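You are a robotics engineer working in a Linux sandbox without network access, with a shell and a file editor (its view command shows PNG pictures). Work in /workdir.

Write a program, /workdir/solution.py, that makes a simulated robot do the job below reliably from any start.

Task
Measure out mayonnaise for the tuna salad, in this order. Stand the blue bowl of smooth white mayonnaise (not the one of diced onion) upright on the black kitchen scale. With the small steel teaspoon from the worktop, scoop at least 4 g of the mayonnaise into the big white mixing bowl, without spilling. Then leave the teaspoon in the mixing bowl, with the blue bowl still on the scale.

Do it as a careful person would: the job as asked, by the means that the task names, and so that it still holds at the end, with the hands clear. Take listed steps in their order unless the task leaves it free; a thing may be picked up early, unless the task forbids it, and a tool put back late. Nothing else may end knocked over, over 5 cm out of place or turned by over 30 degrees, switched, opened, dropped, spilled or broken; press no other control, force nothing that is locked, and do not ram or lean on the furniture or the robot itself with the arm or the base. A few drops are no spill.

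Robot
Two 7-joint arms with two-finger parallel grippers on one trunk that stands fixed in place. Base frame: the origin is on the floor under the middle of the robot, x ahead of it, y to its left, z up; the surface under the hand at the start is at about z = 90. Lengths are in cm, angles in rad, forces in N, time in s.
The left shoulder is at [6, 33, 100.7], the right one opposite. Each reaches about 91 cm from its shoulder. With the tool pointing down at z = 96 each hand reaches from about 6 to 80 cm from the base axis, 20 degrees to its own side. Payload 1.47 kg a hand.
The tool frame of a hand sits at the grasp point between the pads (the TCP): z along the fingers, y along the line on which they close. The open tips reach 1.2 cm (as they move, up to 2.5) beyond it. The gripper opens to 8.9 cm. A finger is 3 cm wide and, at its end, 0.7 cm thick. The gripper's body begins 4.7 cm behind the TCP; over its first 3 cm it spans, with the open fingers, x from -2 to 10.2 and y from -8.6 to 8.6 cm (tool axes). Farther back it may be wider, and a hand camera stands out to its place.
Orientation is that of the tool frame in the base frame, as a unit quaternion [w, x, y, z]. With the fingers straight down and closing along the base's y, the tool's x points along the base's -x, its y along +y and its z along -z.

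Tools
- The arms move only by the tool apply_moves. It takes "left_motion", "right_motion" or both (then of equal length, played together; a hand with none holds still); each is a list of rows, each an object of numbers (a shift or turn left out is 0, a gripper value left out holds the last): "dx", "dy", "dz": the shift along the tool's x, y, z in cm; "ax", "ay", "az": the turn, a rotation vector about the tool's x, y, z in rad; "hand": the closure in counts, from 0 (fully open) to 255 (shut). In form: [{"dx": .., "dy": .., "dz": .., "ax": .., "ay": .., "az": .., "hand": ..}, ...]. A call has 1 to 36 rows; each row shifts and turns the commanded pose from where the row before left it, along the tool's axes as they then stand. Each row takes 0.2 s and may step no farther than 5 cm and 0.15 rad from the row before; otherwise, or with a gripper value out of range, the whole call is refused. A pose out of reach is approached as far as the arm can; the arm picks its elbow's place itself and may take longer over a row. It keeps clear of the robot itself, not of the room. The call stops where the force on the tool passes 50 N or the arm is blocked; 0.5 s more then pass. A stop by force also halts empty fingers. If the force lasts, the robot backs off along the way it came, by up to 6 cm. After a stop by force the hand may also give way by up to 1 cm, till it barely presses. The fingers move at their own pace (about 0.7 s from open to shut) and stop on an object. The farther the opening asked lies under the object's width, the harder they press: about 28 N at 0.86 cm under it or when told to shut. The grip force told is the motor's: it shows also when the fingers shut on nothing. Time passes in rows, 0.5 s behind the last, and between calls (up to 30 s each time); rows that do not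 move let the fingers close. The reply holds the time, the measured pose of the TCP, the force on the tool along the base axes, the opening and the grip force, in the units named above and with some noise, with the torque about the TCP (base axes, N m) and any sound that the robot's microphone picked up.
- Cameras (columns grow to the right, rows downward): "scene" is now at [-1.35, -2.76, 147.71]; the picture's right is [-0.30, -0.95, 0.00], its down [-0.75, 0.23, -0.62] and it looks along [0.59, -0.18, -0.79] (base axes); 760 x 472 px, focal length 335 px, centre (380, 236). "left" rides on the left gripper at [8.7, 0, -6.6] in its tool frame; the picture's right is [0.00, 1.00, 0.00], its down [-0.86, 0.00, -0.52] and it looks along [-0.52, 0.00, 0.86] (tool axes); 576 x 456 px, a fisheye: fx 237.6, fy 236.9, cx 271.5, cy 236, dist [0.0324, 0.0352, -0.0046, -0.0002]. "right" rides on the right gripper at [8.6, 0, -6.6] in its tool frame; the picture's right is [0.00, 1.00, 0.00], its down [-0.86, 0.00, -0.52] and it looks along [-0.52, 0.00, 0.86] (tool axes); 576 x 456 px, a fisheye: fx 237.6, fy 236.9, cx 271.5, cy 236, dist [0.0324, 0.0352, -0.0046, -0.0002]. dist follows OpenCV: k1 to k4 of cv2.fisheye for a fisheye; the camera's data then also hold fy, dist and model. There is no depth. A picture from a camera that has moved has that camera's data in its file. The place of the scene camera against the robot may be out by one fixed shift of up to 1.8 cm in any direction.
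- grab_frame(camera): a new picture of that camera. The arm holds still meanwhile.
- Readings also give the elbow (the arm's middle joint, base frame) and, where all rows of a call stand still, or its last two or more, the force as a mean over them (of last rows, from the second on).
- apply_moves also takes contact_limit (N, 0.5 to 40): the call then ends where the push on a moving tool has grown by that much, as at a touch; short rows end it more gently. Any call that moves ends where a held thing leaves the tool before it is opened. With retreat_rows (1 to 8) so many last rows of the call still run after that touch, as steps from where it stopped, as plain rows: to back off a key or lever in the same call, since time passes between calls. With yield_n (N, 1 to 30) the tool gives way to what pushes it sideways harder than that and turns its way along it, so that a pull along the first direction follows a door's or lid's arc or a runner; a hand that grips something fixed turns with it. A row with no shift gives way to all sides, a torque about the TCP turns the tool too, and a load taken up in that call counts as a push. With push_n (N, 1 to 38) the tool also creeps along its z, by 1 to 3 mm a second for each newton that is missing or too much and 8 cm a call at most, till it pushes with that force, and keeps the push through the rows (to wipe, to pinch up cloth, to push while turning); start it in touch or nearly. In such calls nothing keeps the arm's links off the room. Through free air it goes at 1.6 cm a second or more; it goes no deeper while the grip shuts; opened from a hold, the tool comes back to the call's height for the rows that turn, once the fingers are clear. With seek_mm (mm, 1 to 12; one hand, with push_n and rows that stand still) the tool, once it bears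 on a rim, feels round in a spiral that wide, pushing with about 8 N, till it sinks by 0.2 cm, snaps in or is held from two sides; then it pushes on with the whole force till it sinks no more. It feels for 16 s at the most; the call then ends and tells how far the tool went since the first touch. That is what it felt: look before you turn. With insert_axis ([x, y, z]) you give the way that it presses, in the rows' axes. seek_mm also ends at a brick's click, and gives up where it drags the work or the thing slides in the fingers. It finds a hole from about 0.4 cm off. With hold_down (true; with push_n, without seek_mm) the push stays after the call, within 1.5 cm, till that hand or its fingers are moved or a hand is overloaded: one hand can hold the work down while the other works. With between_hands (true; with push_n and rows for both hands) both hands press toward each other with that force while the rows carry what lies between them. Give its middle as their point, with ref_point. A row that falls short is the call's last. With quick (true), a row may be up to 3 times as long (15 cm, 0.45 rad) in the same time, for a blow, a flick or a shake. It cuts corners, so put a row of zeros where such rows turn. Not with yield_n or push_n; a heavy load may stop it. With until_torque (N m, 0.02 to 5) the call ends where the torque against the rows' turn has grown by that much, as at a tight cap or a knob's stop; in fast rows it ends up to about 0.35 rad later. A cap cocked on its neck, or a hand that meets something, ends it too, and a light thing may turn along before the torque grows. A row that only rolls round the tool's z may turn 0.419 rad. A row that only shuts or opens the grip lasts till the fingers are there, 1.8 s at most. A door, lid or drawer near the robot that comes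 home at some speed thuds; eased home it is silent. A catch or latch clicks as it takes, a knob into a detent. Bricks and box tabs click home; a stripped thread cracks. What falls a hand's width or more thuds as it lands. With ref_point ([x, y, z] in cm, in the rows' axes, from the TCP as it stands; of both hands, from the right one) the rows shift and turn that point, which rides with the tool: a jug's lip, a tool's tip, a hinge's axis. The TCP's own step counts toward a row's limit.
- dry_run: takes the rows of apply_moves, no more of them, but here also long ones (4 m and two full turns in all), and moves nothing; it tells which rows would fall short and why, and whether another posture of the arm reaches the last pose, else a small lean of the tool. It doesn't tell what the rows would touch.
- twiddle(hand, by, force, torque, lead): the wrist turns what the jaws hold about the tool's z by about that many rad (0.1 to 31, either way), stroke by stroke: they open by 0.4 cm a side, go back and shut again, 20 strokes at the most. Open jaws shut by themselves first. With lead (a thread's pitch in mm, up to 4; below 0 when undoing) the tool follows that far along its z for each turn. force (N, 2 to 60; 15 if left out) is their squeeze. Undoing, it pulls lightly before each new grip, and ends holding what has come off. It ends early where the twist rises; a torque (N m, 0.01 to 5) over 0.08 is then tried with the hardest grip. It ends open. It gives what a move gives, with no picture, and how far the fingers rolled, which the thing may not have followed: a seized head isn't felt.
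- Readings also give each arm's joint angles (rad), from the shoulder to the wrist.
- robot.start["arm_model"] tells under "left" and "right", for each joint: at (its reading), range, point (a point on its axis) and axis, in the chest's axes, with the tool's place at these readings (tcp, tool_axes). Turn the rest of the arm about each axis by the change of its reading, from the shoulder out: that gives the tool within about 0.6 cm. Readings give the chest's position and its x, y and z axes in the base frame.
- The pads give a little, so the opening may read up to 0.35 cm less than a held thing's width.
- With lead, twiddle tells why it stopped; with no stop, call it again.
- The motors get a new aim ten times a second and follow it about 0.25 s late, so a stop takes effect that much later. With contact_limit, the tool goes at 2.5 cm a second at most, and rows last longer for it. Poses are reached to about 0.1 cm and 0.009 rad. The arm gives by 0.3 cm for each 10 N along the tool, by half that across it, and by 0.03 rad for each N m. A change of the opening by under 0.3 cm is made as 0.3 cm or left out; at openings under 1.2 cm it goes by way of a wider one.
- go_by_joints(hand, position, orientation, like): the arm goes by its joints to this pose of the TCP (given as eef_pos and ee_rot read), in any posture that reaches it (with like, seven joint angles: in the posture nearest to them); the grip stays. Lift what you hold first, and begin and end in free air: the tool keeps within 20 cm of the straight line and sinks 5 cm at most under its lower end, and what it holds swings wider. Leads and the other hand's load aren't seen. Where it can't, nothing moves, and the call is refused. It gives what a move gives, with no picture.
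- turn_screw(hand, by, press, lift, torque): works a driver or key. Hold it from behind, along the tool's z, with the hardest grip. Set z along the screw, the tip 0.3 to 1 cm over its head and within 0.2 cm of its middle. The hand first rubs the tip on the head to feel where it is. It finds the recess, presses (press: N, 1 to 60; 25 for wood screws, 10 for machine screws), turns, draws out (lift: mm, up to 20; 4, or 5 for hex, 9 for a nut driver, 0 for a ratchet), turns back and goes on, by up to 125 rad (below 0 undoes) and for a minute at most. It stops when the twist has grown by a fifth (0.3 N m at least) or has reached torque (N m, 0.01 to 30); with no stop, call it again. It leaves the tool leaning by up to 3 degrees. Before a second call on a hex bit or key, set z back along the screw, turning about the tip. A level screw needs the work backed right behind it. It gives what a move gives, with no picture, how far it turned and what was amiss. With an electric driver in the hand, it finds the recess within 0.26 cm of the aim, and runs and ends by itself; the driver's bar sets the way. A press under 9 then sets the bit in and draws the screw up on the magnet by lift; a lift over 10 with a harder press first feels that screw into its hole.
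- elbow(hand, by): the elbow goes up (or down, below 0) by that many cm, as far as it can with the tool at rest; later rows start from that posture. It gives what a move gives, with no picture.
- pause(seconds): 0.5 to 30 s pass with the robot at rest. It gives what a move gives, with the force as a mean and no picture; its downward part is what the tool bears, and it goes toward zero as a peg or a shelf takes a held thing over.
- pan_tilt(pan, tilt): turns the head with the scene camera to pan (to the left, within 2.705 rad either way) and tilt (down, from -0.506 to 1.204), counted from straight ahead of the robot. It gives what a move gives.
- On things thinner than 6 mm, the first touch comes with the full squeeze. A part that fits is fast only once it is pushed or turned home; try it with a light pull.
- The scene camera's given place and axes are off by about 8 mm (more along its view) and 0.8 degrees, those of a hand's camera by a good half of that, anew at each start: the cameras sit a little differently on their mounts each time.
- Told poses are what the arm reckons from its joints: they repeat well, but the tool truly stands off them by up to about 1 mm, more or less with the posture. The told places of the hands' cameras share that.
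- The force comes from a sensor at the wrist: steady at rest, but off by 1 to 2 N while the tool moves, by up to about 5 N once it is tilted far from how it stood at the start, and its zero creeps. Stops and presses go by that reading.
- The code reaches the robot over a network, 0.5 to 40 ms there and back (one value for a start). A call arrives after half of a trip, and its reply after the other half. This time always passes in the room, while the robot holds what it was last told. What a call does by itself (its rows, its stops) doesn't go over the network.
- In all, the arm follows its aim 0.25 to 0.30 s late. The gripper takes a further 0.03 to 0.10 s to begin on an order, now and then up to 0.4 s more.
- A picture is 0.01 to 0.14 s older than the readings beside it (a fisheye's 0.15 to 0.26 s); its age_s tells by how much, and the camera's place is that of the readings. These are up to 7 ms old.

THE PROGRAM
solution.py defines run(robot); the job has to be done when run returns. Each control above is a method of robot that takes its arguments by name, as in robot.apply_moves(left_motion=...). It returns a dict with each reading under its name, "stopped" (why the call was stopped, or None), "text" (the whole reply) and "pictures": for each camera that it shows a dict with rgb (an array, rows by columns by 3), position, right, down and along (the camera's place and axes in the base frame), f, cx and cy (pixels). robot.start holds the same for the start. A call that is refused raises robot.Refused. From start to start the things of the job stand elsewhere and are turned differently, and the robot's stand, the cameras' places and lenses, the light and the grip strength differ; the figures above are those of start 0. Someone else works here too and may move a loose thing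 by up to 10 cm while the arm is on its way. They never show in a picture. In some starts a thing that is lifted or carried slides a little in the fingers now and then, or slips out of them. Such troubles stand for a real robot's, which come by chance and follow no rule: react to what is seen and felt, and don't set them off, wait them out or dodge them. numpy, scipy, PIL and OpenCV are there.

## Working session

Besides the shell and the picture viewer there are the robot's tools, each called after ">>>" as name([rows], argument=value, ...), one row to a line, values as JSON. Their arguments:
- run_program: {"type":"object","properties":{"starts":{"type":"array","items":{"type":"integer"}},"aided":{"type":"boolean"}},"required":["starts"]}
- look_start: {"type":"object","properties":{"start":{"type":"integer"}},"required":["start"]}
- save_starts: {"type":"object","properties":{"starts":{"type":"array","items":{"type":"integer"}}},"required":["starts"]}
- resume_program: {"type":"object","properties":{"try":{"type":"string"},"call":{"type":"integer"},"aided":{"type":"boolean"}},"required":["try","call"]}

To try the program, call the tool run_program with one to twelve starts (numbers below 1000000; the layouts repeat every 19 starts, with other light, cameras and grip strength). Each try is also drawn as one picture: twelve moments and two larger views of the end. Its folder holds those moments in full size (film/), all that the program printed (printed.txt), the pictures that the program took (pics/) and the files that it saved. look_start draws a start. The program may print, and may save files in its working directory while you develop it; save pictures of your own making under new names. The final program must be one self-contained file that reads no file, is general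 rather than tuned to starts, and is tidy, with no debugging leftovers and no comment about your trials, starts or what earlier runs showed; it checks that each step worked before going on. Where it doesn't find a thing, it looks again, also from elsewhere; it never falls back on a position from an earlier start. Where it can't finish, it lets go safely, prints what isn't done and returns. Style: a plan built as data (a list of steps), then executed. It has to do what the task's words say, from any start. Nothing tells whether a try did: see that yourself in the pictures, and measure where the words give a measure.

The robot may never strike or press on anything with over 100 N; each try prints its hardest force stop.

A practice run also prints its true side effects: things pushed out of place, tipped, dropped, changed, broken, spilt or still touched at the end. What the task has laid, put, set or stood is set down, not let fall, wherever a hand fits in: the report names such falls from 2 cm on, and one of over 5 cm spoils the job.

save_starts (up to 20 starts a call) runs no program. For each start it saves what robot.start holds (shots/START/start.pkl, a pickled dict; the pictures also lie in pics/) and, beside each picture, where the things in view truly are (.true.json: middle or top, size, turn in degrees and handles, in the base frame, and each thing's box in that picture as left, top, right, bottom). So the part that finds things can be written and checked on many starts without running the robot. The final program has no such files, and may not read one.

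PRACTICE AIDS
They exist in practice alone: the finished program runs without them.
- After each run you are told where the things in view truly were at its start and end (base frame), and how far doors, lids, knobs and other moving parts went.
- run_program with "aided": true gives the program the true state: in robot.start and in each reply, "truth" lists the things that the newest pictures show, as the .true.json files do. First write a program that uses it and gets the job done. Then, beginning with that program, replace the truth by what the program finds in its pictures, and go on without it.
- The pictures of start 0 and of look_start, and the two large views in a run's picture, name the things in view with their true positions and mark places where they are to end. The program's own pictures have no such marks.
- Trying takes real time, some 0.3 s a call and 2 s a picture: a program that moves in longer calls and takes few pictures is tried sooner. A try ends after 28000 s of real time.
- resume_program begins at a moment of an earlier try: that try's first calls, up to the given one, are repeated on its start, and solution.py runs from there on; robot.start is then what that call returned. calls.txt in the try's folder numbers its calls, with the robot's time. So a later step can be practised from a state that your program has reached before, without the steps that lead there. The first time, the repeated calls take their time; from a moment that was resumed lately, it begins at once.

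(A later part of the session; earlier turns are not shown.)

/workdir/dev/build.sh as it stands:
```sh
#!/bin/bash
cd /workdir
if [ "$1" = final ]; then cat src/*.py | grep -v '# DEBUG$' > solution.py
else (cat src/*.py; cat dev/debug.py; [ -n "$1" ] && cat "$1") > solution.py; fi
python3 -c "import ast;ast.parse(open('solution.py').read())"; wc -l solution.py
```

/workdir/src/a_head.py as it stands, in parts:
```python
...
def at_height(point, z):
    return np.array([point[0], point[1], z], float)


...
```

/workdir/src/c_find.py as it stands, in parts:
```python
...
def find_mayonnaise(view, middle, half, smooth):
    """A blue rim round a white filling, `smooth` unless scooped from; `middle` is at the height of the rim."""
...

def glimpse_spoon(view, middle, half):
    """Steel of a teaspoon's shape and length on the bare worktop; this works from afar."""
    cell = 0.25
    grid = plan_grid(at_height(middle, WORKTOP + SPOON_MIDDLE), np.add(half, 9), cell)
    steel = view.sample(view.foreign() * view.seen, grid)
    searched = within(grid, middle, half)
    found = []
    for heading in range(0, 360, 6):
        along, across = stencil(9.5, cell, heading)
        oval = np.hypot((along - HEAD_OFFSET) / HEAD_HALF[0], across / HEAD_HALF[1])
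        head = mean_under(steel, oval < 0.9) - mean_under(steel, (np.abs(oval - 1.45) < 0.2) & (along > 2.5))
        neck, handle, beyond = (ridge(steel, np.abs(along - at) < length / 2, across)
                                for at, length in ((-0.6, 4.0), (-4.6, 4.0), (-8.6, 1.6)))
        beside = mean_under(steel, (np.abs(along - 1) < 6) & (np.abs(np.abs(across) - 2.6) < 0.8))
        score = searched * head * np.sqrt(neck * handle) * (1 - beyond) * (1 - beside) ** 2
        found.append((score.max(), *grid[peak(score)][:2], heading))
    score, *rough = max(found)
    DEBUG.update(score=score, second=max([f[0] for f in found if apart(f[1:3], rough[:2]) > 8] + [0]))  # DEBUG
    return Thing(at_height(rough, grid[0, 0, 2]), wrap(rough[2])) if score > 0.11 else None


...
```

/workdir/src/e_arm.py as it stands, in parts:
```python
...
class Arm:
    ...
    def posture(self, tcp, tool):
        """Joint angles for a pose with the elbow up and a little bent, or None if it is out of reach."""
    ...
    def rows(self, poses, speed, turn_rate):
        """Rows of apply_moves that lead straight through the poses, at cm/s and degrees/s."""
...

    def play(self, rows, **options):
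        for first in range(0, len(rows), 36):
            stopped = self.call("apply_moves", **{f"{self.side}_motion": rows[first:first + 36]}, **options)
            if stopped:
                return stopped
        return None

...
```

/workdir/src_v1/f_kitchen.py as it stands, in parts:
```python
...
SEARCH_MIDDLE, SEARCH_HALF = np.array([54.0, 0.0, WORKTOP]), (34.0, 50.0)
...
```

```bash
cd /workdir && cat src/g_bowl.py src/h_spoon.py
```

```text
# ---------------------------------------------------------------------------- the blue bowl

BOWL_LEAN = 30.0
BOWL_LIFT = SCALE_HEIGHT + 0.7


def way_out(heading):
    """The hand's shift for each cm of height, as it comes to the bowl and leaves with it."""
    return UP - 0.27 * towards(heading)


def bowl_grasp(bowl, heading):
    tool = aim(heading, BOWL_LEAN)
    return bowl.place + 0.25 * tool[:, 2], tool


def best_bowl_heading(arm, bowl, others):
    """The heading at which both fingers go down beside the bowl with most room from its neighbours."""
    def crowding(heading):
        tcp, tool = bowl_grasp(bowl, heading)
        swept = tcp + hand_points(FULL_OPENING) @ tool.T + np.arange(0, 4, 0.25)[:, None, None] * way_out(heading)
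        return (sum(max(0.0, 0.6 - clearance(swept, other).min()) ** 2 for other in others)
                + 1e-5 * wrap(heading - arm.outward(bowl.place)) ** 2)

    for heading in sorted(arm.outward(bowl.place) + np.arange(-90, 91, 2), key=crowding):
        tcp, tool = bowl_grasp(bowl, heading)
        if arm.reaches(tcp, tool) and arm.reaches(tcp + 4.5 * way_out(heading), tool):
            log('heading', heading, crowding(heading))  # DEBUG
            return heading
    raise Trouble("the blue bowl is out of reach")


def carrying_way(bowl, grasp, start, goal, others):
    """Shifts of the held bowl from `start` to `goal`: low, and over bare worktop where there is a way."""
    tcp, tool = grasp
    body = np.vstack([bowl.place + ellipse(radius, radius, 16) - depth * UP
                      for radius, depth in ((2.3, MAYO_HEIGHT), (3.2, 3.5), (3.8, 2.2), (MAYO_RADIUS, 0.5))])
    carried = np.vstack([body, tcp + hand_points(8.3) @ tool.T])

    def laid_out(corner):
        shifts = np.vstack([np.linspace(start, corner, 9), np.linspace(corner, goal, 13)[1:]])
        points = carried + shifts[:, None]
        overhang = np.zeros(len(shifts))
        rise = np.zeros(len(shifts))
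        for other in others:
            within = apart(points, other.place) < other.radius + (0.8 if other.radius > 8 else -0.1)
            rise = np.maximum(rise, np.where(within, other.place[2] + 0.5 - points[..., 2], 0).max(axis=1))
            overhang += np.clip(other.radius + 3.5 - apart(bowl.place + shifts, other.place), 0, 3.5)
        shifts[:, 2] += ndimage.maximum_filter1d(rise, 3)
        lengths = apart(shifts[1:], shifts[:-1])
        return (lengths * (1 + 1.5 * overhang[1:] + 3 * rise[1:])).sum(), shifts

    corners = plan_grid((2 * start + goal) / 3, 12.0, 1.5).reshape(-1, 3)
    return min((laid_out(corner) for corner in corners), key=lambda way: way[0])[1]


def bowl_still_there(kitchen, tolerance):
    before = kitchen.things[BLUE_BOWL]
    bowl = kitchen.spot_again(BLUE_BOWL, kitchen.bowl_arm.look())
    if not bowl or apart(bowl.place, before.place) > tolerance:
        raise Trouble("the blue bowl is no longer where it was")
    return bowl


def grip_bowl(kitchen):
    """Takes the blue bowl across its rim; returns the hand's heading and the dishes round it."""
    arm = kitchen.bowl_arm
    bowl, view = kitchen.locate(BLUE_BOWL)
    dishes = find_dishes([view, *arm.look_from_both_sides(bowl.place)], bowl.place, 14.0)
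    mixing, _ = kitchen.locate(MIXING_BOWL, 32.0)
    others = [mixing] + [dish for dish in dishes if apart(dish.place, bowl.place) > MAYO_RADIUS
                         and apart(dish.place, mixing.place) > MIXING_RADIUS]
    for d in others: log('   dish', d.place - at_height(bowl.place, 90), d.radius, d.heading)  # DEBUG
    heading = best_bowl_heading(arm, bowl, others)
    tcp, tool = bowl_grasp(bowl, heading)
    arm.travel(tcp + 4.5 * way_out(heading), tool)
    tcp, tool = bowl_grasp(bowl_still_there(kitchen, 1.5), heading)
    try:
        if arm.feel((tcp + 3.5 * way_out(heading), tool), (tcp, tool), limit=4) and arm.tcp[2] > tcp[2] + 0.6:
            raise Trouble("a finger met something beside the blue bowl")
        bowl_still_there(kitchen, 0.8)
        arm.take(BLUE_BOWL, (7.7, 8.7))
    except Trouble:
        arm.move((arm.tcp + 4.5 * way_out(heading), tool), speed=5.0)
        raise
    return heading, others


def carry_bowl_over_pan(kitchen, heading, others):
    arm = kitchen.bowl_arm
    bowl, tcp, tool = kitchen.things[BLUE_BOWL], arm.tcp, aim(heading, BOWL_LEAN)
    lift = max(0.7, WORKTOP + BOWL_LIFT + MAYO_HEIGHT - bowl.place[2])
    try:
        arm.move((tcp + lift * way_out(heading), tool), speed=3.0)
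        for _ in range(3):
            goal = at_height(pan_middle(kitchen) - bowl.place, lift)
            if apart(arm.tcp - tcp, goal) < 1.5:
                break
            way = carrying_way(bowl, (tcp, tool), at_height(arm.tcp - tcp, lift), goal, others)
            log('way', way[::4].round(1))  # DEBUG
            arm.move(*[(tcp + shift, tool) for shift in way], speed=10.0)
            kitchen.spot_again(SCALE, arm.look())
    finally:
        kitchen.things[BLUE_BOWL] = Thing(bowl.place + arm.tcp - tcp, radius=MAYO_RADIUS)


def set_bowl_down(arm):
    arm.feel((at_height(arm.tcp, WORKTOP + MAYO_HEIGHT - 1.0), arm.tool), limit=3.5, speed=1.0)
    arm.release(FULL_OPENING)
    arm.move((arm.tcp - 5 * arm.tool[:, 2] + UP, arm.tool), speed=6.0)


def pan_middle(kitchen):
    return kitchen.things[SCALE].points((PAN_OFFSET, 0, 0))


def bowl_seen_on_pan(kitchen, view):
    """Whether the view shows the blue rim, level and round its filling, over the middle of the scale's pan."""
    bowl = kitchen.spot(BLUE_BOWL, view, pan_middle(kitchen), 11.0)
    return bowl is not None and apart(bowl.place, pan_middle(kitchen)) < 3.0


def bowl_stands_on_scale(kitchen):
    kitchen.spoon_arm.park()
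    return bowl_seen_on_pan(kitchen, kitchen.locate(SCALE)[1])


def stand_bowl_on_scale(kitchen):
    try:
        carry_bowl_over_pan(kitchen, *grip_bowl(kitchen))
    finally:
        if kitchen.bowl_arm.held:
            set_bowl_down(kitchen.bowl_arm)


# ---------------------------------------------------------------------------- picking up the teaspoon

SPOON_LEAN, SPOON_OPENING = 45.0, 2.6


class Surroundings:
    """A plan of the worktop round the spoon: how far each place is from other things and from the edge."""

    def __init__(self, kitchen, views):
        self.cell, spoon = 0.5, kitchen.things[SPOON]
        self.grid = plan_grid(at_height(spoon.place, WORKTOP), 60.0, self.cell)
        seen = np.array([view.sample(view.seen, self.grid) > 0.9 for view in views])
        bare = (seen & np.array([view.sample(view.foreign(), self.grid) < 0.65 for view in views])).any(axis=0)
        for point in spoon.points(handle_point(np.arange(-7.0, 7.0))):
            bare |= apart(self.grid, point) < 2.2
        bare = ndimage.binary_opening(ndimage.binary_closing(bare), iterations=2) & (kitchen.surface(self.grid, 0) == WORKTOP)
        worktop = np.zeros(bare.shape, np.uint8)
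        if bare.any():
            cv2.fillConvexPoly(worktop, cv2.convexHull(cv2.findNonZero(bare.astype(np.uint8))), 1)
        strange = (worktop > 0) & seen.any(axis=0) & ~bare & (kitchen.surface(self.grid, 3.0) == WORKTOP)
        self.from_strange = ndimage.distance_transform_edt(~ndimage.binary_opening(strange, iterations=4)) * self.cell
        self.from_anything = ndimage.distance_transform_edt(bare) * self.cell

    def room_at(self, points):
        """The distance from points to the nearest thing other than the scale and the two bowls."""
        cells = (points - self.grid[0, 0])[..., :2] / self.cell
        return ndimage.map_coordinates(self.from_strange, cells.T, order=1, mode="nearest")

    def free_spot(self, near, shoulder):
        """The nearest place in easy reach where the spoon can be turned right round."""
        awkward = np.maximum(np.abs(apart(self.grid, shoulder) - 52) - 7, 0)
        best = peak(np.minimum(self.from_anything, 11.5) - 0.1 * apart(self.grid, near) - 0.5 * awkward)
        if self.from_anything[best] < 7:
            raise Trouble("there is no room to turn the teaspoon")
        return self.grid[best]


@dataclass
class Pinch:
    """A way to take the handle: where along it, with what lean, and whether the camera faces away from the head."""
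    along: float
    lean: float
    flip: float = 0.0

    def plan(self, kitchen):
        """The tool's pose with the pads as far down beside the handle as the ground allows, and how far that is."""
        spoon = kitchen.things[SPOON]
        tool = aim(spoon.heading + self.flip, self.lean)
        fingers = np.vstack(finger_parts(0.8) + finger_parts(SPOON_OPENING)) @ tool.T
        tcp = spoon.points(handle_point(self.along)) - fingers[fingers[:, 2] < fingers[:, 2].min() + 0.01].mean(axis=0)
        depth = min(1.1, ((tcp + fingers)[:, 2] - kitchen.surface(tcp + fingers, 0.4)).min() - 0.08)
        return tcp - depth * UP, tool, depth

    def possible(self, kitchen, surroundings):
        arm, (tcp, tool, depth) = kitchen.spoon_arm, self.plan(kitchen)
        hand = tcp + hand_points(SPOON_OPENING) @ tool.T
        return (depth > 0.45 and (hand[:, 2] > kitchen.surface(hand, 0.8)).all()
                and ((hand[:, 2] > WORKTOP + 8) | (surroundings.room_at(hand) > 1.5)).all()
                and arm.reaches(tcp, tool) and arm.reaches(tcp + 3.5 * UP, tool))


def spoon_still_there(kitchen):
    spoon = refit_spoon(kitchen.spoon_arm.look(), kitchen.things[SPOON])
    log('refit', spoon, dbg())  # DEBUG
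    if not spoon:
        raise Trouble("the teaspoon is no longer where it was")
    kitchen.things[SPOON] = spoon


def pinch_spoon(kitchen, pinch):
    arm = kitchen.spoon_arm
    arm.grip(SPOON_OPENING)
    tcp, tool, _ = pinch.plan(kitchen)
    arm.travel(tcp + 3.5 * UP, tool)
    spoon_still_there(kitchen)
    tcp, tool, depth = pinch.plan(kitchen)
    log('pinch', pinch, depth)  # DEBUG
    if arm.feel((tcp + 2 * UP, tool), (tcp, tool), limit=4) and arm.tcp[2] > tcp[2] + depth - 0.3:
        raise Trouble("a finger met something beside the teaspoon")
    spoon_still_there(kitchen)
    arm.take(SPOON, (0.35, 1.2))
    arm.hold = Hold.of(kitchen.things[SPOON], *arm.pose)


def carry_spoon(kitchen, head_place, heading):
    """Takes the spoon, level, to a place, no higher than is needed to clear what stands in between."""
    arm = kitchen.spoon_arm
    (start, start_tool), (goal, goal_tool) = arm.pose, arm.hold.pose(head_place, heading)
    body = np.vstack([hand_points(arm.opening), arm.hold.in_tool(SPOON_OUTLINE[0] - 0.8 * UP)])
    twist = Rotation.from_matrix(start_tool.T @ goal_tool).as_rotvec()
    height = 0.0
    for share in np.linspace(0, 1, 25):
        tcp, tool = start + share * (goal - start), start_tool @ Rotation.from_rotvec(share * twist).as_matrix()
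        height = max(height, (kitchen.surface(tcp + body @ tool.T, 1.5) + 1.2 - body @ tool[2]).max())
    arm.move((at_height(start, max(height, start[2])), start_tool), (at_height(goal, max(height, goal[2])), goal_tool),
             (goal, goal_tool), speed=10.0)


def lay_spoon_down(arm, height):
    arm.feel((at_height(arm.tcp, height), arm.tool), limit=2.5, speed=1.5)
    arm.release(SPOON_OPENING)
    arm.move((arm.tcp - 4 * arm.tool[:, 2], arm.tool), speed=5.0)


def lay_spoon_below(kitchen):
    """Lays the spoon on whatever is under it."""
    arm = kitchen.spoon_arm
    underside = arm.hold.lying(*arm.pose).points([(-6.9, 0, -0.8), (0, 0, 0.2), (HEAD_OFFSET, 0, -0.8), (6.9, 0, 0)])
    lay_spoon_down(arm, arm.tcp[2] - (underside[:, 2] - kitchen.surface(underside, 0)).min())


def turn_spoon(kitchen, surroundings):
    """Lays the spoon flat on a free spot, with its handle toward the arm."""
    arm, spoon = kitchen.spoon_arm, kitchen.things[SPOON]
    flips = (0, 180) if abs(wrap(spoon.heading - arm.outward(spoon.place))) < 135 else (180, 0)
    pinches = (Pinch(along, lean + (-spoon.pitch if flip else spoon.pitch), flip)
               for along, lean, flip in product((-1.5, -3.0, 0.0, -4.5), (0, 10, -10, 20, -20, 35), flips))
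    pinch = next((pinch for pinch in pinches if pinch.possible(kitchen, surroundings)), None)
    if pinch is None:
        raise Trouble("the fingers cannot get at the teaspoon")
    spot = surroundings.free_spot(spoon.place, arm.shoulder) + 2.2 * UP
    outward = arm.outward(spot)
    wrist = [wrap(heading + pinch.flip - outward) for heading in (spoon.heading, outward - (45 if pinch.flip else 25))]
    turning = [(Thing(spot, heading).points(SPOON_HEAD), heading) for heading in outward - pinch.flip + np.linspace(*wrist, 6)]
    log('turn spoon', pinch, spot, wrist)  # DEBUG
    pinch_spoon(kitchen, pinch)
    try:
        carry_spoon(kitchen, *turning[0])
        arm.move(*[arm.hold.pose(*place) for place in turning], speed=8.0)
    finally:
        if arm.held:
            lay_spoon_below(kitchen)


def pick_up_spoon(kitchen):
    """Takes the end of the handle, the fingers slanting along it; turns the spoon first if it lies badly for that."""
    arm = kitchen.spoon_arm
    kitchen.bowl_arm.park()
    arm.grip(FULL_OPENING)
    spoon, views = kitchen.locate_spoon()
    surroundings = Surroundings(kitchen, views)
    pinch = Pinch(-4.0, min(SPOON_LEAN + spoon.pitch, FLATTEST_LEAN - 3))
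    if abs(wrap(spoon.heading - arm.outward(spoon.place))) < 100 and spoon.pitch < 16 and pinch.possible(kitchen, surroundings):
        pinch_spoon(kitchen, pinch)
        kitchen.spoon_in_use = True
        arm.move((arm.tcp + 3 * UP, arm.tool), speed=6.0)
    else:
        turn_spoon(kitchen, surroundings)


def spoon_in_hand(kitchen):
    if kitchen.spoon_arm.held:
        kitchen.spoon_arm.look()
    return kitchen.spoon_arm.held == SPOON
```

```bash
cd /workdir && cat src/i_scoop.py src/z_plan.py dev/debug.py dev/env.py dev/t3.py dev/lg.sh
```

```text
# ---------------------------------------------------------------------------- scooping

GRAMS_WANTED = 4
GRAMS_SPARE = 3  # for the film that stays on the spoon and the display's rounding
DOLLOP_WANTED = 7.0  # square cm
CARRY_HEIGHT = WORKTOP + MIXING_HEIGHT + 2.4
# The spoon's head through the blue bowl: cm forward of its middle, cm over its rim, degrees of dip.
SCOOP_STROKE = ((-1.4, 3.0, 55), (-1.4, 0.5, 55), (-1.3, -1.8, 55), (0.3, -2.2, 30), (0.5, -0.6, 15), (0.4, 1.8, 0))


def scooping_heading(kitchen):
    return kitchen.spoon_arm.outward(kitchen.things[BLUE_BOWL].place) - 22


def scoop_stroke(kitchen):
    bowl, heading = kitchen.things[BLUE_BOWL], scooping_heading(kitchen)
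    return [kitchen.spoon_arm.hold.pose(bowl.place + forward * towards(heading) + over * UP, heading, dip)
            for forward, over, dip in SCOOP_STROKE]


def weigh(kitchen):
    """Reads the scale with the spoon held level over the blue bowl; None if no view shows the digits."""
    arm = kitchen.spoon_arm
    for swivel, height in ((0, 2.5), (-25, 2.5), (-25, 6.0), (10, 6.0), (-45, 3.0)):
        carry_spoon(kitchen, kitchen.things[BLUE_BOWL].place + height * UP, scooping_heading(kitchen) + swivel)
        view = arm.look()
        scale = kitchen.spot_again(SCALE, view)
        grams = scale and read_scale(view, scale)
        log('weight', grams, dbg())  # DEBUG
        if grams:
            return grams
    return None


def look_into_blue_bowl(kitchen):
    if not bowl_seen_on_pan(kitchen, kitchen.spoon_arm.look()):
        raise Setback("the blue bowl is no longer on the middle of the scale")


def fill_spoon(kitchen):
    arm, heading = kitchen.spoon_arm, scooping_heading(kitchen)
    carry_spoon(kitchen, kitchen.things[BLUE_BOWL].place - 7.5 * towards(heading) + 2.5 * UP, heading)
    look_into_blue_bowl(kitchen)
    before = weigh(kitchen)
    arm.move(scoop_stroke(kitchen)[0], speed=12.0)
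    look_into_blue_bowl(kitchen)
    stroke = scoop_stroke(kitchen)
    kitchen.grams_on_spoon = 0
    if arm.feel(*stroke, limit=4, speed=2.0, turn_rate=17.0):
        arm.move((arm.tcp + 4.5 * UP, arm.tool), stroke[-1], speed=3.0, turn_rate=17.0)
    arm.wait(1.5)
    after = weigh(kitchen)
    if before and after:
        kitchen.grams_on_spoon = before - after


def carry_spoon_over_mixing_bowl(kitchen):
    arm = kitchen.spoon_arm
    for _ in range(3):
        place = kitchen.things[MIXING_BOWL].place
        heading = arm.outward(place)
        carry_spoon(kitchen, at_height(place - 4 * towards(heading), CARRY_HEIGHT), heading)
        mixing = kitchen.spot_again(MIXING_BOWL, arm.look())
        if not mixing:
            arm.park()
            kitchen.locate(MIXING_BOWL, 32.0)
            kitchen.bowl_arm.park()
        elif apart(mixing.place, place) < 2.5:
            return mixing
    raise Trouble("the mixing bowl is no longer where it was")


def tipping_poses(arm, mixing):
    """From level to just past upright in the mixing bowl, by a half turn of the wrist that the arm can make."""
    outward = arm.outward(mixing.place)
    dip = max(2 * arm.hold.lean - 98, arm.hold.lean - FLATTEST_LEAN)
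    for short, swivel, way in product((2.3, 4.0, 5.5), (0, -20, 20), (1, -1)):
        spot = mixing.place - short * towards(outward) + 1.2 * towards(outward + 90)
        poses = [arm.hold.pose(at_height(spot, CARRY_HEIGHT - 4.2 * share), outward + swivel, dip * share, way * 180 * share)
                 for share in np.linspace(0, 1, 10)]
        if arm.would_reach(poses):
            log('tipping', short, swivel, way)  # DEBUG
            return poses
    raise Trouble("the mixing bowl is out of reach")


def empty_spoon(kitchen):
    """Lets the mayonnaise slide off the upright spoon, shakes off the rest, and looks at what lies below."""
    arm = kitchen.spoon_arm
    mixing = carry_spoon_over_mixing_bowl(kitchen)
    poses = tipping_poses(arm, mixing)
    arm.move(*poses, speed=10.0)
    arm.wait(3.0)
    up, down = (dict(zip(("dx", "dy", "dz"), map(float, rise * arm.tool[2]))) for rise in (7, -7))
    for _ in range(2):
        arm.play([up, down] * 4 + [{}] * 4, quick=True)
    arm.look()  # DEBUG
    aside = 4.5 * towards(arm.outward(mixing.place) - 100)
    arm.move(*poses[-2::-1], (poses[0][0] + aside, poses[0][1]), speed=10.0)
    view = arm.look()
    kitchen.dollop = dollop_area(view, kitchen.spot_again(MIXING_BOWL, view) or mixing)
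    log('dollop', kitchen.dollop); DEBUG.clear()  # DEBUG
    kitchen.grams_tipped += kitchen.grams_on_spoon
    kitchen.grams_on_spoon = None


def scoop_mayonnaise(kitchen):
    if not kitchen.spoon_arm.held:
        kitchen.grams_on_spoon = kitchen.grams_on_spoon and 0
        raise Setback("the teaspoon has to be picked up again")
    kitchen.bowl_arm.park()
    if kitchen.grams_on_spoon is None:
        fill_spoon(kitchen)
    empty_spoon(kitchen)


def enough_scooped(kitchen):
    """The scale and the dollop's size both say so, or one of them by a wide margin."""
    shares = kitchen.grams_tipped / (GRAMS_WANTED + GRAMS_SPARE), kitchen.dollop / DOLLOP_WANTED
    return kitchen.grams_on_spoon is None and (min(shares) >= 1 or max(shares) >= 2.5)


def leave_spoon(kitchen):
    """Rests the spoon's head on the mixing bowl's bottom, its handle close over the wall, and lets go."""
    arm = kitchen.spoon_arm
    if not arm.held:
        raise Setback("the teaspoon has to be picked up again")
    mixing = carry_spoon_over_mixing_bowl(kitchen)
    heading = arm.outward(mixing.place)
    head_place = at_height(mixing.place + 2.2 * towards(heading - 15), WORKTOP + MIXING_FLOOR + 0.8)
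    tcp, tool = arm.hold.pose(head_place, heading, 26.0)
    arm.move((tcp + 6 * UP - 1.5 * towards(heading), tool), (tcp + 2.5 * UP, tool), speed=8.0)
    arm.look()
    tcp, tool = arm.hold.pose(head_place, heading, 26.0)
    arm.move((tcp + 2 * UP, tool), speed=8.0)
    lay_spoon_down(arm, tcp[2])


def spoon_lies_in_mixing_bowl(kitchen):
    if kitchen.spoon_arm.held:
        return False
    kitchen.spoon_arm.rise()
    kitchen.spoon_arm.grip(FULL_OPENING)
    spoon, views = kitchen.locate_spoon()
    mixing = kitchen.spot_again(MIXING_BOWL, views[0])
    return mixing is not None and clearance(spoon.points(SPOON_HEAD), mixing) < -3


# ---------------------------------------------------------------------------- the plan

@dataclass
class Step:
    """`action` is repeated, `attempts` times at the most, until `check` finds the goal reached."""
    goal: str
    action: Callable
    check: Callable
    attempts: int


PLAN = [
    Step("find the scale, both bowls and the teaspoon", survey, all_found, 2),
    Step("stand the blue bowl on the scale", stand_bowl_on_scale, bowl_stands_on_scale, 7),
    Step("pick up the teaspoon", pick_up_spoon, spoon_in_hand, 10),
    Step("scoop at least 4 g of mayonnaise into the mixing bowl", scoop_mayonnaise, enough_scooped, 10),
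    Step("leave the teaspoon in the mixing bowl", leave_spoon, spoon_lies_in_mixing_bowl, 4),
    Step("have the blue bowl still on the scale", stand_bowl_on_scale, bowl_stands_on_scale, 3),
]


def execute(plan, kitchen):
    """Works through the plan, from its top again after a setback; returns the steps that are not done."""
    index, attempts = 0, Counter()
    while index < len(plan) and attempts[index] <= plan[index].attempts:
        step, following = plan[index], index
        try:
            if step.check(kitchen):
                index += 1
                continue
            if attempts[index] < step.attempts:
                step.action(kitchen)
        except Trouble as trouble:
            print(f"While trying to {step.goal}: {trouble}.")
            log('TROUBLE', trouble)  # DEBUG
            kitchen.robot.grab_frame(camera='scene')  # DEBUG
            if 'not found' in str(trouble): break  # DEBUG
            following = 0 if isinstance(trouble, Setback) else index
        attempts[index] += 1
        index = following
    return plan[index:]


def clear_hands(kitchen):
    """Sets down whatever is still held and takes both hands aside."""
    for arm in kitchen.arms:
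        try:
            if arm.held == BLUE_BOWL:
                set_bowl_down(arm)
            elif arm.held == SPOON:
                lay_spoon_below(kitchen)
            arm.park()
        except Trouble as trouble:
            print(f"While clearing the {arm.side} hand: {trouble}.")


def run(robot):
    kitchen = Kitchen(robot)
    not_done = execute(PLAN, kitchen)
    clear_hands(kitchen)
    if not_done:
        print("Not done: " + "; ".join(step.goal for step in not_done) + ".")
    else:
        print(f"Done: {kitchen.grams_tipped} g by the scale, covering {kitchen.dollop:.0f} square cm of the mixing bowl.")
DEBUG={}
def dbg():
    s=' '.join(f'{k}={float(v):.3f}' for k,v in DEBUG.items() if np.ndim(v)==0); DEBUG.clear(); return s
def log(*a):
    f=lambda v: np.round(v,2).tolist() if isinstance(v,(np.ndarray,float,np.floating)) else (f'<{np.round(v.place,2).tolist()} h{v.heading:.1f} p{v.pitch:.0f}>' if isinstance(v,Thing) else v)
    open('log.txt','a').write(' '.join(str(f(v)) for v in a)+'\n')
def keep(view,name,n=[0]):
    n[0]+=1
    import pickle
    pickle.dump({k:(v.astype(np.uint8) if k in('rgb','seen') else v) for k,v in view.__dict__.items() if k not in('grey','warmth','edges')},open(f'v{n[0]:03d}_{name}.pkl','wb'))
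    log(f'  [v{n[0]:03d}_{name}]')
import glob,pickle,json,time,sys,os
DEBUG={}
for f in sorted(glob.glob('/workdir/src/*.py')): exec(compile(open(f).read(),f,'exec'))
from PIL import Image
def load(f):
    f=f.replace('.png','').replace('.json','')
    d=json.load(open(f+'.json')); d={k:(np.array(v) if isinstance(v,list) else v) for k,v in d.items()}
    d['rgb']=np.array(Image.open(f+'.png').convert('RGB')); return d
def dbg(): 
    s=' '.join(f'{k}={float(v):.3f}' for k,v in DEBUG.items() if np.ndim(v)==0); DEBUG.clear(); return s
def shift_of(start,h):
    s=pickle.load(open(f'/workdir/shots/{start}/start.pkl','rb'))
    q=s[h+'_ee_rot']; R=Rotation.from_quat([*q[1:],q[0]]).as_matrix()
    return camera_shift(s['pictures'][h],np.array(s[h+'_eef_pos']),R,s[h+'_gripper_width'])[0]
def truths(d):
    T={}
    for c in ('scene','left','right'):
        for o in json.load(open(f'{d}/pics/000_{c}.true.json'))['things']: T[o['name']]=o
    return T
def loadv(f):
    d=pickle.load(open(f,'rb')); v=View.__new__(View); v.__dict__.update(d)
    v.rgb=v.rgb.astype(np.float32); v.seen=v.seen.astype(np.float32); v.grey=v.rgb.mean(axis=2); v.warmth=(v.rgb[...,0]-v.rgb[...,2])/(3*v.grey+20); return v
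def log(*a): print(*[np.round(v,2).tolist() if isinstance(v,(np.ndarray,float)) else v for v in a])
def keep(*a): pass
def tile(ims,cols,out='tmp/m.png'):
    ims=[np.clip(i,0,255).astype(np.uint8) for i in ims]; ims=[np.dstack([i]*3) if i.ndim==2 else i for i in ims]
    h=max(i.shape[0] for i in ims)+2; w=max(i.shape[1] for i in ims)+2
    W=np.zeros((h*((len(ims)+cols-1)//cols),w*cols,3),np.uint8)
    for k,i in enumerate(ims): W[(k//cols)*h:(k//cols)*h+i.shape[0],(k%cols)*w:(k%cols)*w+i.shape[1]]=i
    Image.fromarray(W).save(out)
def remask(v):
    v.seen[:]=1; rows, columns = np.indices(v.grey.shape)
    v.seen[np.hypot(columns - v.centre[0], rows - v.centre[1]) > 1.17 * v.focal[0]] = 0
    for part in finger_parts(v.opening)+linkage_parts(v.opening): v.hide(v.tcp+part@v.tool.T)
    v.seen[int(v.project(v.tcp + v.tool @ PALM_EDGE)[1]):] = 0
    return v
class FakeRobot:
    class Refused(Exception): pass
    def __init__(s,start): s.start=pickle.load(open(f'/workdir/shots/{start}/start.pkl','rb'))
def fake_arm(side,start=11):
    r=FakeRobot(start); return Arm(r,side,dict(r.start),{})
exec(open('dev/env.py').read())
for name,fn,z in [('mayonnaise bowl',find_mayonnaise,94.7),('mixing bowl',find_mixing_bowl,90),('kitchen scale',find_scale,90),('teaspoon',find_spoon,90)]:
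    if len(sys.argv)>1 and sys.argv[1] not in name: continue
    print(name)
    for d in sorted(glob.glob('shots/*'),key=lambda s:int(s[6:])):
        s=pickle.load(open(d+'/start.pkl','rb')); T=truths(d)[name]
        t=time.time(); o=fn(View(s['pictures']['scene']),np.array([57,0,z]),(35,60))
        print(' ',d[6:],None if o is None else (np.round(o.place[:2]-T['centre'][:2],1).tolist(),round(wrap(o.heading-T['yaw']))),dbg(),round(time.time()-t,1))
for st,f,c in [(0,'003_start0/pics/011_right',(69.4,-8.5)),(0,'003_start0/pics/013_right',(69.4,-8.5)),(0,'002_start0/pics/008_right',(69.4,-8.5)),(0,'002_start0/pics/003_right',(69.4,-8.5))]:
    o=find_mayonnaise(View(load('runs/'+f),shift_of(st,'right')),np.array([*c,94.7]),12); print(np.round(o.place[:2]-c,2),dbg())
#!/bin/bash
# lg.sh run t0 t1 [q]
python3 - "$@" <<'P'
import sys,re
a=sys.argv[1:]; t0=float(a[1]) if len(a)>1 else 0; t1=float(a[2]) if len(a)>2 else 1e9; t=0; out=[]
for l in open(f'/workdir/runs/{a[0]}/log.txt'):
    m=re.match(r'([\d.]+) (left|right) ',l)
    if m: t=float(m[1])
    if not t0<=t<=t1: continue
    if m and ' pause ' in l and l.rstrip().endswith(']'): continue
    if 'q' not in a: l=re.sub(r' q \[.*?\] el \[.*?\]','',l)
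    l=l.replace(' apply_moves','').replace(', ',',').replace(' r0.00','').replace(' p0>','>').replace(' h0.0>','>').replace('; the commanded pose is now the measured one','').replace('the force on the tool changed by as much as was asked','TOUCH').replace('left [','L[').replace('right [','R[').rstrip()
    l=re.sub(r' second=\S+','',l)
    if l.startswith('  [v') and out: out[-1]+=l[1:]
    else: out.append(l)
print('\n'.join(o[:230] for o in out))
P
```

```bash
cd /workdir && python3 - <<'P'
import re
p='src/e_arm.py'; s=open(p).read()
s=s.replace('''    def play(self, rows, **options):''','''    def would_reach(self, poses):
        """Whether the arm can go through the poses from its present posture."""
        reply = self.robot.dry_run(**{f"{self.side}_motion": self.rows(poses, 40.0, 60.0)})
        return "every row is in reach" in reply["text"]

    def play(self, rows, **options):''')
open(p,'w').write(s)
p='dev/t3.py'; s=open(p).read()
s=s.replace("('mayonnaise bowl',find_mayonnaise,94.7)","('mayonnaise bowl',lambda *a: find_mayonnaise(*a,True),94.7)").replace("find_spoon","glimpse_spoon").replace("np.array([57,0,z]),(35,60)","at_height(SEARCH_MIDDLE,z),SEARCH_HALF")
s=s[:s.index('for st,f,c in')]
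open(p,'w').write(s)
P
dev/build.sh; python3 dev/t3.py 2>&1 | tail -90; grep -rn "in reach" runs/*/printed.txt runs/*/log.txt | head -3 | cut -c1-400
```

```text
1505 solution.py
mayonnaise bowl
  0 ([0.2, 0.8], 90) score=0.129 grain=0.004 bright=225.090 blue=0.148 second=0.006 edge=0.014 0.1
  1 ([-0.4, 1.4], 90) score=0.148 grain=0.002 bright=230.519 blue=0.165 second=0.007 edge=0.026 0.1
  3 ([0.1, 1.4], 90) score=0.104 grain=0.003 bright=195.461 blue=0.136 second=0.001 edge=0.010 0.1
  4 ([-1.3, -0.0], 90) score=0.103 grain=0.004 bright=196.073 blue=0.136 second=0.004 edge=0.014 0.1
  5 ([1.6, 1.5], 90) score=0.119 grain=0.003 bright=214.931 blue=0.142 second=0.003 edge=0.016 0.1
  6 ([0.9, 0.6], 90) score=0.196 grain=0.004 bright=241.077 blue=0.210 second=0.003 edge=0.024 0.1
  7 ([-1.1, 0.6], 90) score=0.119 grain=0.006 bright=206.022 blue=0.152 second=0.003 edge=0.021 0.1
  8 ([4.3, 0.4], 90) score=0.144 grain=0.003 bright=218.370 blue=0.169 second=0.003 edge=0.017 0.1
  9 ([2.0, -0.8], 90) score=0.175 grain=0.003 bright=225.765 blue=0.199 second=0.004 edge=0.017 0.1
  10 ([-0.4, 0.5], 90) score=0.157 grain=0.004 bright=239.176 blue=0.170 second=0.003 edge=0.019 0.1
  11 ([-0.3, -0.0], 90) score=0.134 grain=0.004 bright=226.675 blue=0.153 second=0.004 edge=0.017 0.1
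  12 ([4.9, -0.7], 90) score=0.106 grain=0.003 bright=223.243 blue=0.122 second=0.004 edge=-0.001 0.1
  13 ([-0.5, 2.4], 90) score=0.139 grain=0.005 bright=214.653 blue=0.169 second=0.006 edge=0.023 0.1
  14 ([0.9, 0.6], 90) score=0.151 grain=0.003 bright=204.840 blue=0.190 second=0.010 edge=0.027 0.1
  15 ([0.6, 0.4], 90) score=0.135 grain=0.002 bright=234.844 blue=0.147 second=0.006 edge=0.018 0.1
  16 ([2.3, 0.3], 90) score=0.122 grain=0.005 bright=191.720 blue=0.166 second=0.002 edge=0.011 0.1
  17 ([1.2, -0.2], 90) score=0.141 grain=0.003 bright=252.025 blue=0.144 second=0.002 edge=0.013 0.1
  18 ([-0.2, 0.4], 90) score=0.146 grain=0.002 bright=245.814 blue=0.152 second=0.002 edge=0.019 0.1
mixing bowl
  0 ([1.3, 0.3], 90) score=0.692 second=0.270 edge=2.076 0.1
  1 ([0.5, 0.9], -92) score=0.728 second=0.283 edge=1.801 0.1
  3 ([-0.9, 1.0], 90) score=0.604 second=0.415 edge=0.948 0.1
  4 ([-0.1, -0.6], 1) score=0.763 second=0.339 edge=2.202 0.1
  5 ([2.5, 0.3], 162) score=0.721 second=0.261 edge=2.063 0.1
  6 ([0.0, 0.4], -174) score=0.645 second=0.374 edge=0.928 0.1
  7 ([0.2, 0.1], 90) score=0.781 second=0.352 edge=1.937 0.1
  8 ([1.6, 0.1], 90) score=0.589 second=0.241 edge=0.816 0.1
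  9 ([0.3, -0.8], -179) score=0.606 second=0.361 edge=0.864 0.1
  10 ([0.9, -1.0], 90) score=0.615 second=0.270 edge=1.770 0.1
  11 ([0.9, -0.1], 90) score=0.719 second=0.408 edge=2.125 0.1
  12 ([5.4, -1.4], 5) score=0.671 second=0.455 edge=1.857 0.1
  13 ([0.7, 1.2], 179) score=0.721 second=0.302 edge=2.074 0.1
  14 ([2.1, -0.6], -105) score=0.723 second=0.386 edge=2.014 0.1
  15 ([1.3, 0.4], 90) score=0.811 second=0.359 edge=2.117 0.1
  16 ([0.6, 0.6], 98) score=0.698 second=0.312 edge=1.174 0.1
  17 ([2.0, -1.3], 95) score=0.569 second=0.301 edge=1.690 0.1
  18 ([-1.1, 0.6], 90) score=0.679 second=0.420 edge=1.062 0.1
kitchen scale
  0 ([1.0, 0.4], 89) score=0.811 edge=1.238 0.2
  1 ([0.1, 1.7], 90) score=0.845 edge=1.407 0.2
  3 ([0.0, 0.9], 90) score=0.855 edge=1.239 0.2
  4 ([0.0, 0.2], 90) score=0.828 edge=1.157 0.2
  5 ([1.7, 1.3], 90) score=0.865 edge=1.312 0.2
  6 ([0.9, 0.5], 90) score=0.859 edge=1.423 0.2
  7 ([-0.1, 0.3], 89) score=0.818 edge=1.243 0.2
  8 ([3.3, 0.5], 91) score=0.865 edge=1.502 0.2
  9 ([1.4, -0.8], 90) score=0.858 edge=1.448 0.2
  10 ([-0.4, 0.2], 90) score=0.866 edge=1.396 0.2
  11 ([1.3, 0.1], 90) score=0.800 edge=1.192 0.2
  12 ([4.1, -0.5], 90) score=0.855 edge=1.368 0.2
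  13 ([-0.0, 2.2], 90) score=0.850 edge=1.430 0.2
  14 ([1.4, 0.3], 90) score=0.868 edge=1.410 0.2
  15 ([1.6, 0.6], 88) score=0.822 edge=1.302 0.2
  16 ([2.2, 0.4], 89) score=0.870 edge=1.328 0.2
  17 ([1.3, 0.1], 90) score=0.856 edge=1.335 0.2
  18 ([0.5, 0.5], 88) score=0.851 edge=1.321 0.2
teaspoon
  0 ([1.0, 1.4], -2) score=0.349 second=0.057 4.7
  1 ([0.3, 2.6], 5) score=0.619 second=0.107 4.7
  3 ([0.0, 2.1], -1) score=0.421 second=0.045 5.0
  4 ([-0.4, 0.4], 0) score=0.239 second=0.031 4.7
  5 ([1.8, 2.1], -3) score=0.187 second=0.070 4.7
  6 ([0.6, 1.2], 0) score=0.390 second=0.081 4.6
  7 ([-0.5, 0.6], 5) score=0.352 second=0.086 4.6
  8 ([2.7, 1.4], -7) score=0.288 second=0.082 4.6
  9 ([1.2, -0.1], 4) score=0.291 second=0.058 4.5
  10 ([-0.8, 0.9], 7) score=0.200 second=0.067 4.4
  11 ([1.0, 0.0], 1) score=0.588 second=0.068 4.7
  12 ([4.5, -0.3], 7) score=0.297 second=0.071 4.5
  13 ([-0.1, 2.8], 7) score=0.352 second=0.061 4.2
  14 ([1.0, 0.5], 7) score=0.390 second=0.071 4.5
  15 ([1.8, 1.0], 3) score=0.618 second=0.165 4.7
  16 ([2.5, 1.1], -6) score=0.365 second=0.049 4.8
  17 ([1.4, 0.8], 6) score=0.307 second=0.080 4.8
  18 ([0.2, 1.0], 0) score=0.337 second=0.061 4.6
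runs/007_start11/printed.txt:2:{'stopped': None, 'text': 'every row is in reach', 'every row is in reach': '', 'pictures': {}}
```

>>> run_program(starts=[11,0,1,6], aided=true)

```text
start 11: the program ran to its end; ended at 412 s after 254 calls; force stops 0; side effects: none; picture: runs/012_start11/film.png
truly, at the start (base frame, cm): mayonnaise bowl middle [69.4, -3.5, 92.3], turned -90.0 degrees; kitchen scale pan top [45.8, 6.0, 91.8], turned -90.0 degrees; teaspoon middle [40.2, 22.0, 90.7], turned -7.0 degrees; mixing bowl middle [46.0, -18.0, 95.0], turned -90.0 degrees; kitchen scale middle [44.0, 6.0, 90.9], turned -90.0 degrees; kitchen scale tare button middle [35.4, 0.5, 91.9], slid to -0.0 (shut 0.0, open 0.2); gherkin piece middle [62.9, 9.1, 92.9], turned -108.0 degrees; gherkin bowl middle [63.5, 9.3, 92.0], turned -90.0 degrees; gherkin piece middle [64.5, 8.1, 92.6], turned -119.0 degrees; anchovy fillet middle [61.5, 0.9, 91.2], turned -91.0 degrees; anchovy fillet middle [62.4, 2.6, 91.4], turned -90.0 degrees; anchovy dish middle [62.9, 1.5, 91.1], turned -90.0 degrees; anchovy fillet middle [62.9, 0.9, 91.2], turned -93.0 degrees; anchovy fillet middle [63.4, 2.8, 91.1], turned -90.0 degrees; anchovy fillet middle [63.3, 1.8, 91.3], turned -88.0 degrees; chilli sauce dish middle [69.2, 9.4, 95.7], turned -90.0 degrees
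truly, at the end (base frame, cm): mayonnaise bowl middle [45.4, 6.2, 94.1], turned -88.0 degrees; kitchen scale pan top [45.8, 6.0, 91.8], turned -90.0 degrees; teaspoon middle [45.6, -14.1, 92.9], turned -53.0 degrees; mixing bowl middle [46.7, -15.0, 95.0], turned -73.0 degrees
truly, parts that move: kitchen scale tare button slides from 0 (shut) to 2 (open) mm: -0 at the start, -0 to -0 on the way, -0 at the end
Done: 7 g by the scale, covering 18 square cm of the mixing bowl.

start 0: the program ran to its end; ended at 281 s after 212 calls; force stops 0; side effects: something was spilt; picture: runs/012_start0/film.png
truly, at the start (base frame, cm): mayonnaise bowl middle [69.4, -8.5, 92.3], turned -90.0 degrees; kitchen scale pan top [45.8, 1.0, 91.8], turned -90.0 degrees; teaspoon middle [51.2, 20.6, 90.7], turned 62.0 degrees; mixing bowl middle [46.0, -23.0, 95.0], turned -90.0 degrees; kitchen scale tare button middle [35.4, -4.5, 91.9], slid to -0.0 (shut 0.0, open 0.2); kitchen scale middle [44.0, 1.0, 90.9], turned -90.0 degrees
truly, at the end (base frame, cm): mayonnaise bowl middle [44.8, 1.2, 94.1], turned -89.0 degrees; kitchen scale pan top [45.8, 1.0, 91.8], turned -90.0 degrees; teaspoon middle [46.9, -24.4, 93.0], turned 131.0 degrees; mixing bowl middle [46.0, -23.0, 95.0], turned -90.0 degrees
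truly, parts that move: kitchen scale tare button slides from 0 (shut) to 2 (open) mm: -0 at the start, -0 to -0 on the way, -0 at the end
While trying to pick up the teaspoon: the teaspoon is no longer where it was.
While trying to pick up the teaspoon: the fingers cannot get at the teaspoon.
While trying to pick up the teaspoon: the fingers missed the teaspoon.
While trying to scoop at least 4 g of mayonnaise into the mixing bowl: the teaspoon slipped out of the fingers.
While trying to scoop at least 4 g of mayonnaise into the mixing bowl: the teaspoon has to be picked up again.
While trying to pick up the teaspoon: there is no room to turn the teaspoon.
While trying to pick up the teaspoon: there is no room to turn the teaspoon.
While trying to pick up the teaspoon: there is no room to turn the teaspoon.
While trying to pick up the teaspoon: there is no room to turn the teaspoon.
While trying to pick up the teaspoon: there is no room to turn the teaspoon.
While trying to pick up the teaspoon: there is no room to turn the teaspoon.
Not done: pick up the teaspoon; scoop at least 4 g of mayonnaise into the mixing bowl; leave the teaspoon in the mixing bowl; have the blue bowl still on the scale.

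start 1: the program ran to its end; ended at 411 s after 292 calls; force stops 0; side effects: none; picture: runs/012_start1/film.png
truly, at the start (base frame, cm): mayonnaise bowl middle [69.4, 1.5, 92.3], turned -90.0 degrees; kitchen scale pan top [45.8, 11.0, 91.8], turned -90.0 degrees; teaspoon middle [39.2, 29.9, 90.7], turned -65.0 degrees; mixing bowl middle [39.0, -15.5, 95.0], turned 92.0 degrees; kitchen scale tare button middle [35.4, 5.5, 91.9], slid to -0.0 (shut 0.0, open 0.2); kitchen scale middle [44.0, 11.0, 90.9], turned -90.0 degrees
truly, at the end (base frame, cm): mayonnaise bowl middle [45.1, 11.2, 94.1], turned -90.0 degrees; kitchen scale pan top [45.8, 11.0, 91.8], turned -90.0 degrees; teaspoon middle [37.6, -14.8, 93.0], turned -54.0 degrees; mixing bowl middle [39.0, -15.5, 95.0], turned 92.0 degrees
truly, parts that move: kitchen scale tare button slides from 0 (shut) to 2 (open) mm: -0 at the start, -0 to -0 on the way, -0 at the end
While trying to stand the blue bowl on the scale: the blue bowl slipped out of the fingers.
While trying to stand the blue bowl on the scale: the blue bowl is no longer where it was.
While trying to stand the blue bowl on the scale: the blue bowl is no longer where it was.
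While trying to leave the teaspoon in the mixing bowl: the teaspoon was not found.
Not done: leave the teaspoon in the mixing bowl; have the blue bowl still on the scale.

start 6: the program ran to its end; ended at 430 s after 306 calls; force stops 0; side effects: none; picture: runs/012_start6/film.png
truly, at the start (base frame, cm): mayonnaise bowl middle [64.4, -3.5, 92.3], turned -90.0 degrees; kitchen scale pan top [40.8, 6.0, 91.8], turned -90.0 degrees; teaspoon middle [31.9, 27.3, 90.7], turned -138.0 degrees; mixing bowl middle [43.5, -16.3, 95.0], turned 174.0 degrees; kitchen scale middle [39.0, 6.0, 90.9], turned -90.0 degrees; kitchen scale tare button middle [30.4, 0.5, 91.9], slid to -0.0 (shut 0.0, open 0.2); gherkin piece middle [57.9, 9.1, 92.9], turned -108.0 degrees; gherkin piece middle [59.5, 8.1, 92.6], turned -119.0 degrees; gherkin bowl middle [58.5, 9.3, 92.0], turned -90.0 degrees; chilli sauce dish middle [64.2, 9.4, 95.7], turned -90.0 degrees; anchovy fillet middle [57.4, 2.6, 91.4], turned -90.0 degrees; anchovy fillet middle [56.5, 1.0, 91.2], turned -91.0 degrees; anchovy fillet middle [58.4, 2.8, 91.1], turned -90.0 degrees; anchovy fillet middle [57.9, 0.9, 91.2], turned -93.0 degrees; anchovy dish middle [57.9, 1.5, 91.1], turned -90.0 degrees; anchovy fillet middle [58.3, 1.8, 91.3], turned -88.0 degrees
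truly, at the end (base frame, cm): mayonnaise bowl middle [40.1, 6.4, 94.1], turned -90.0 degrees; kitchen scale pan top [40.8, 6.0, 91.8], turned -90.0 degrees; teaspoon middle [37.7, -23.5, 93.1], turned -61.0 degrees; mixing bowl middle [38.8, -24.9, 95.0], turned 173.0 degrees
truly, parts that move: kitchen scale tare button slides from 0 (shut) to 2 (open) mm: -0 at the start, -0 to -0 on the way, -0 at the end
While trying to pick up the teaspoon: the teaspoon slipped out of the fingers.
While trying to pick up the teaspoon: the teaspoon slipped out of the fingers.
While trying to pick up the teaspoon: the teaspoon slipped out of the fingers.
While trying to leave the teaspoon in the mixing bowl: the teaspoon was not found.
Not done: leave the teaspoon in the mixing bowl; have the blue bowl still on the scale.
```

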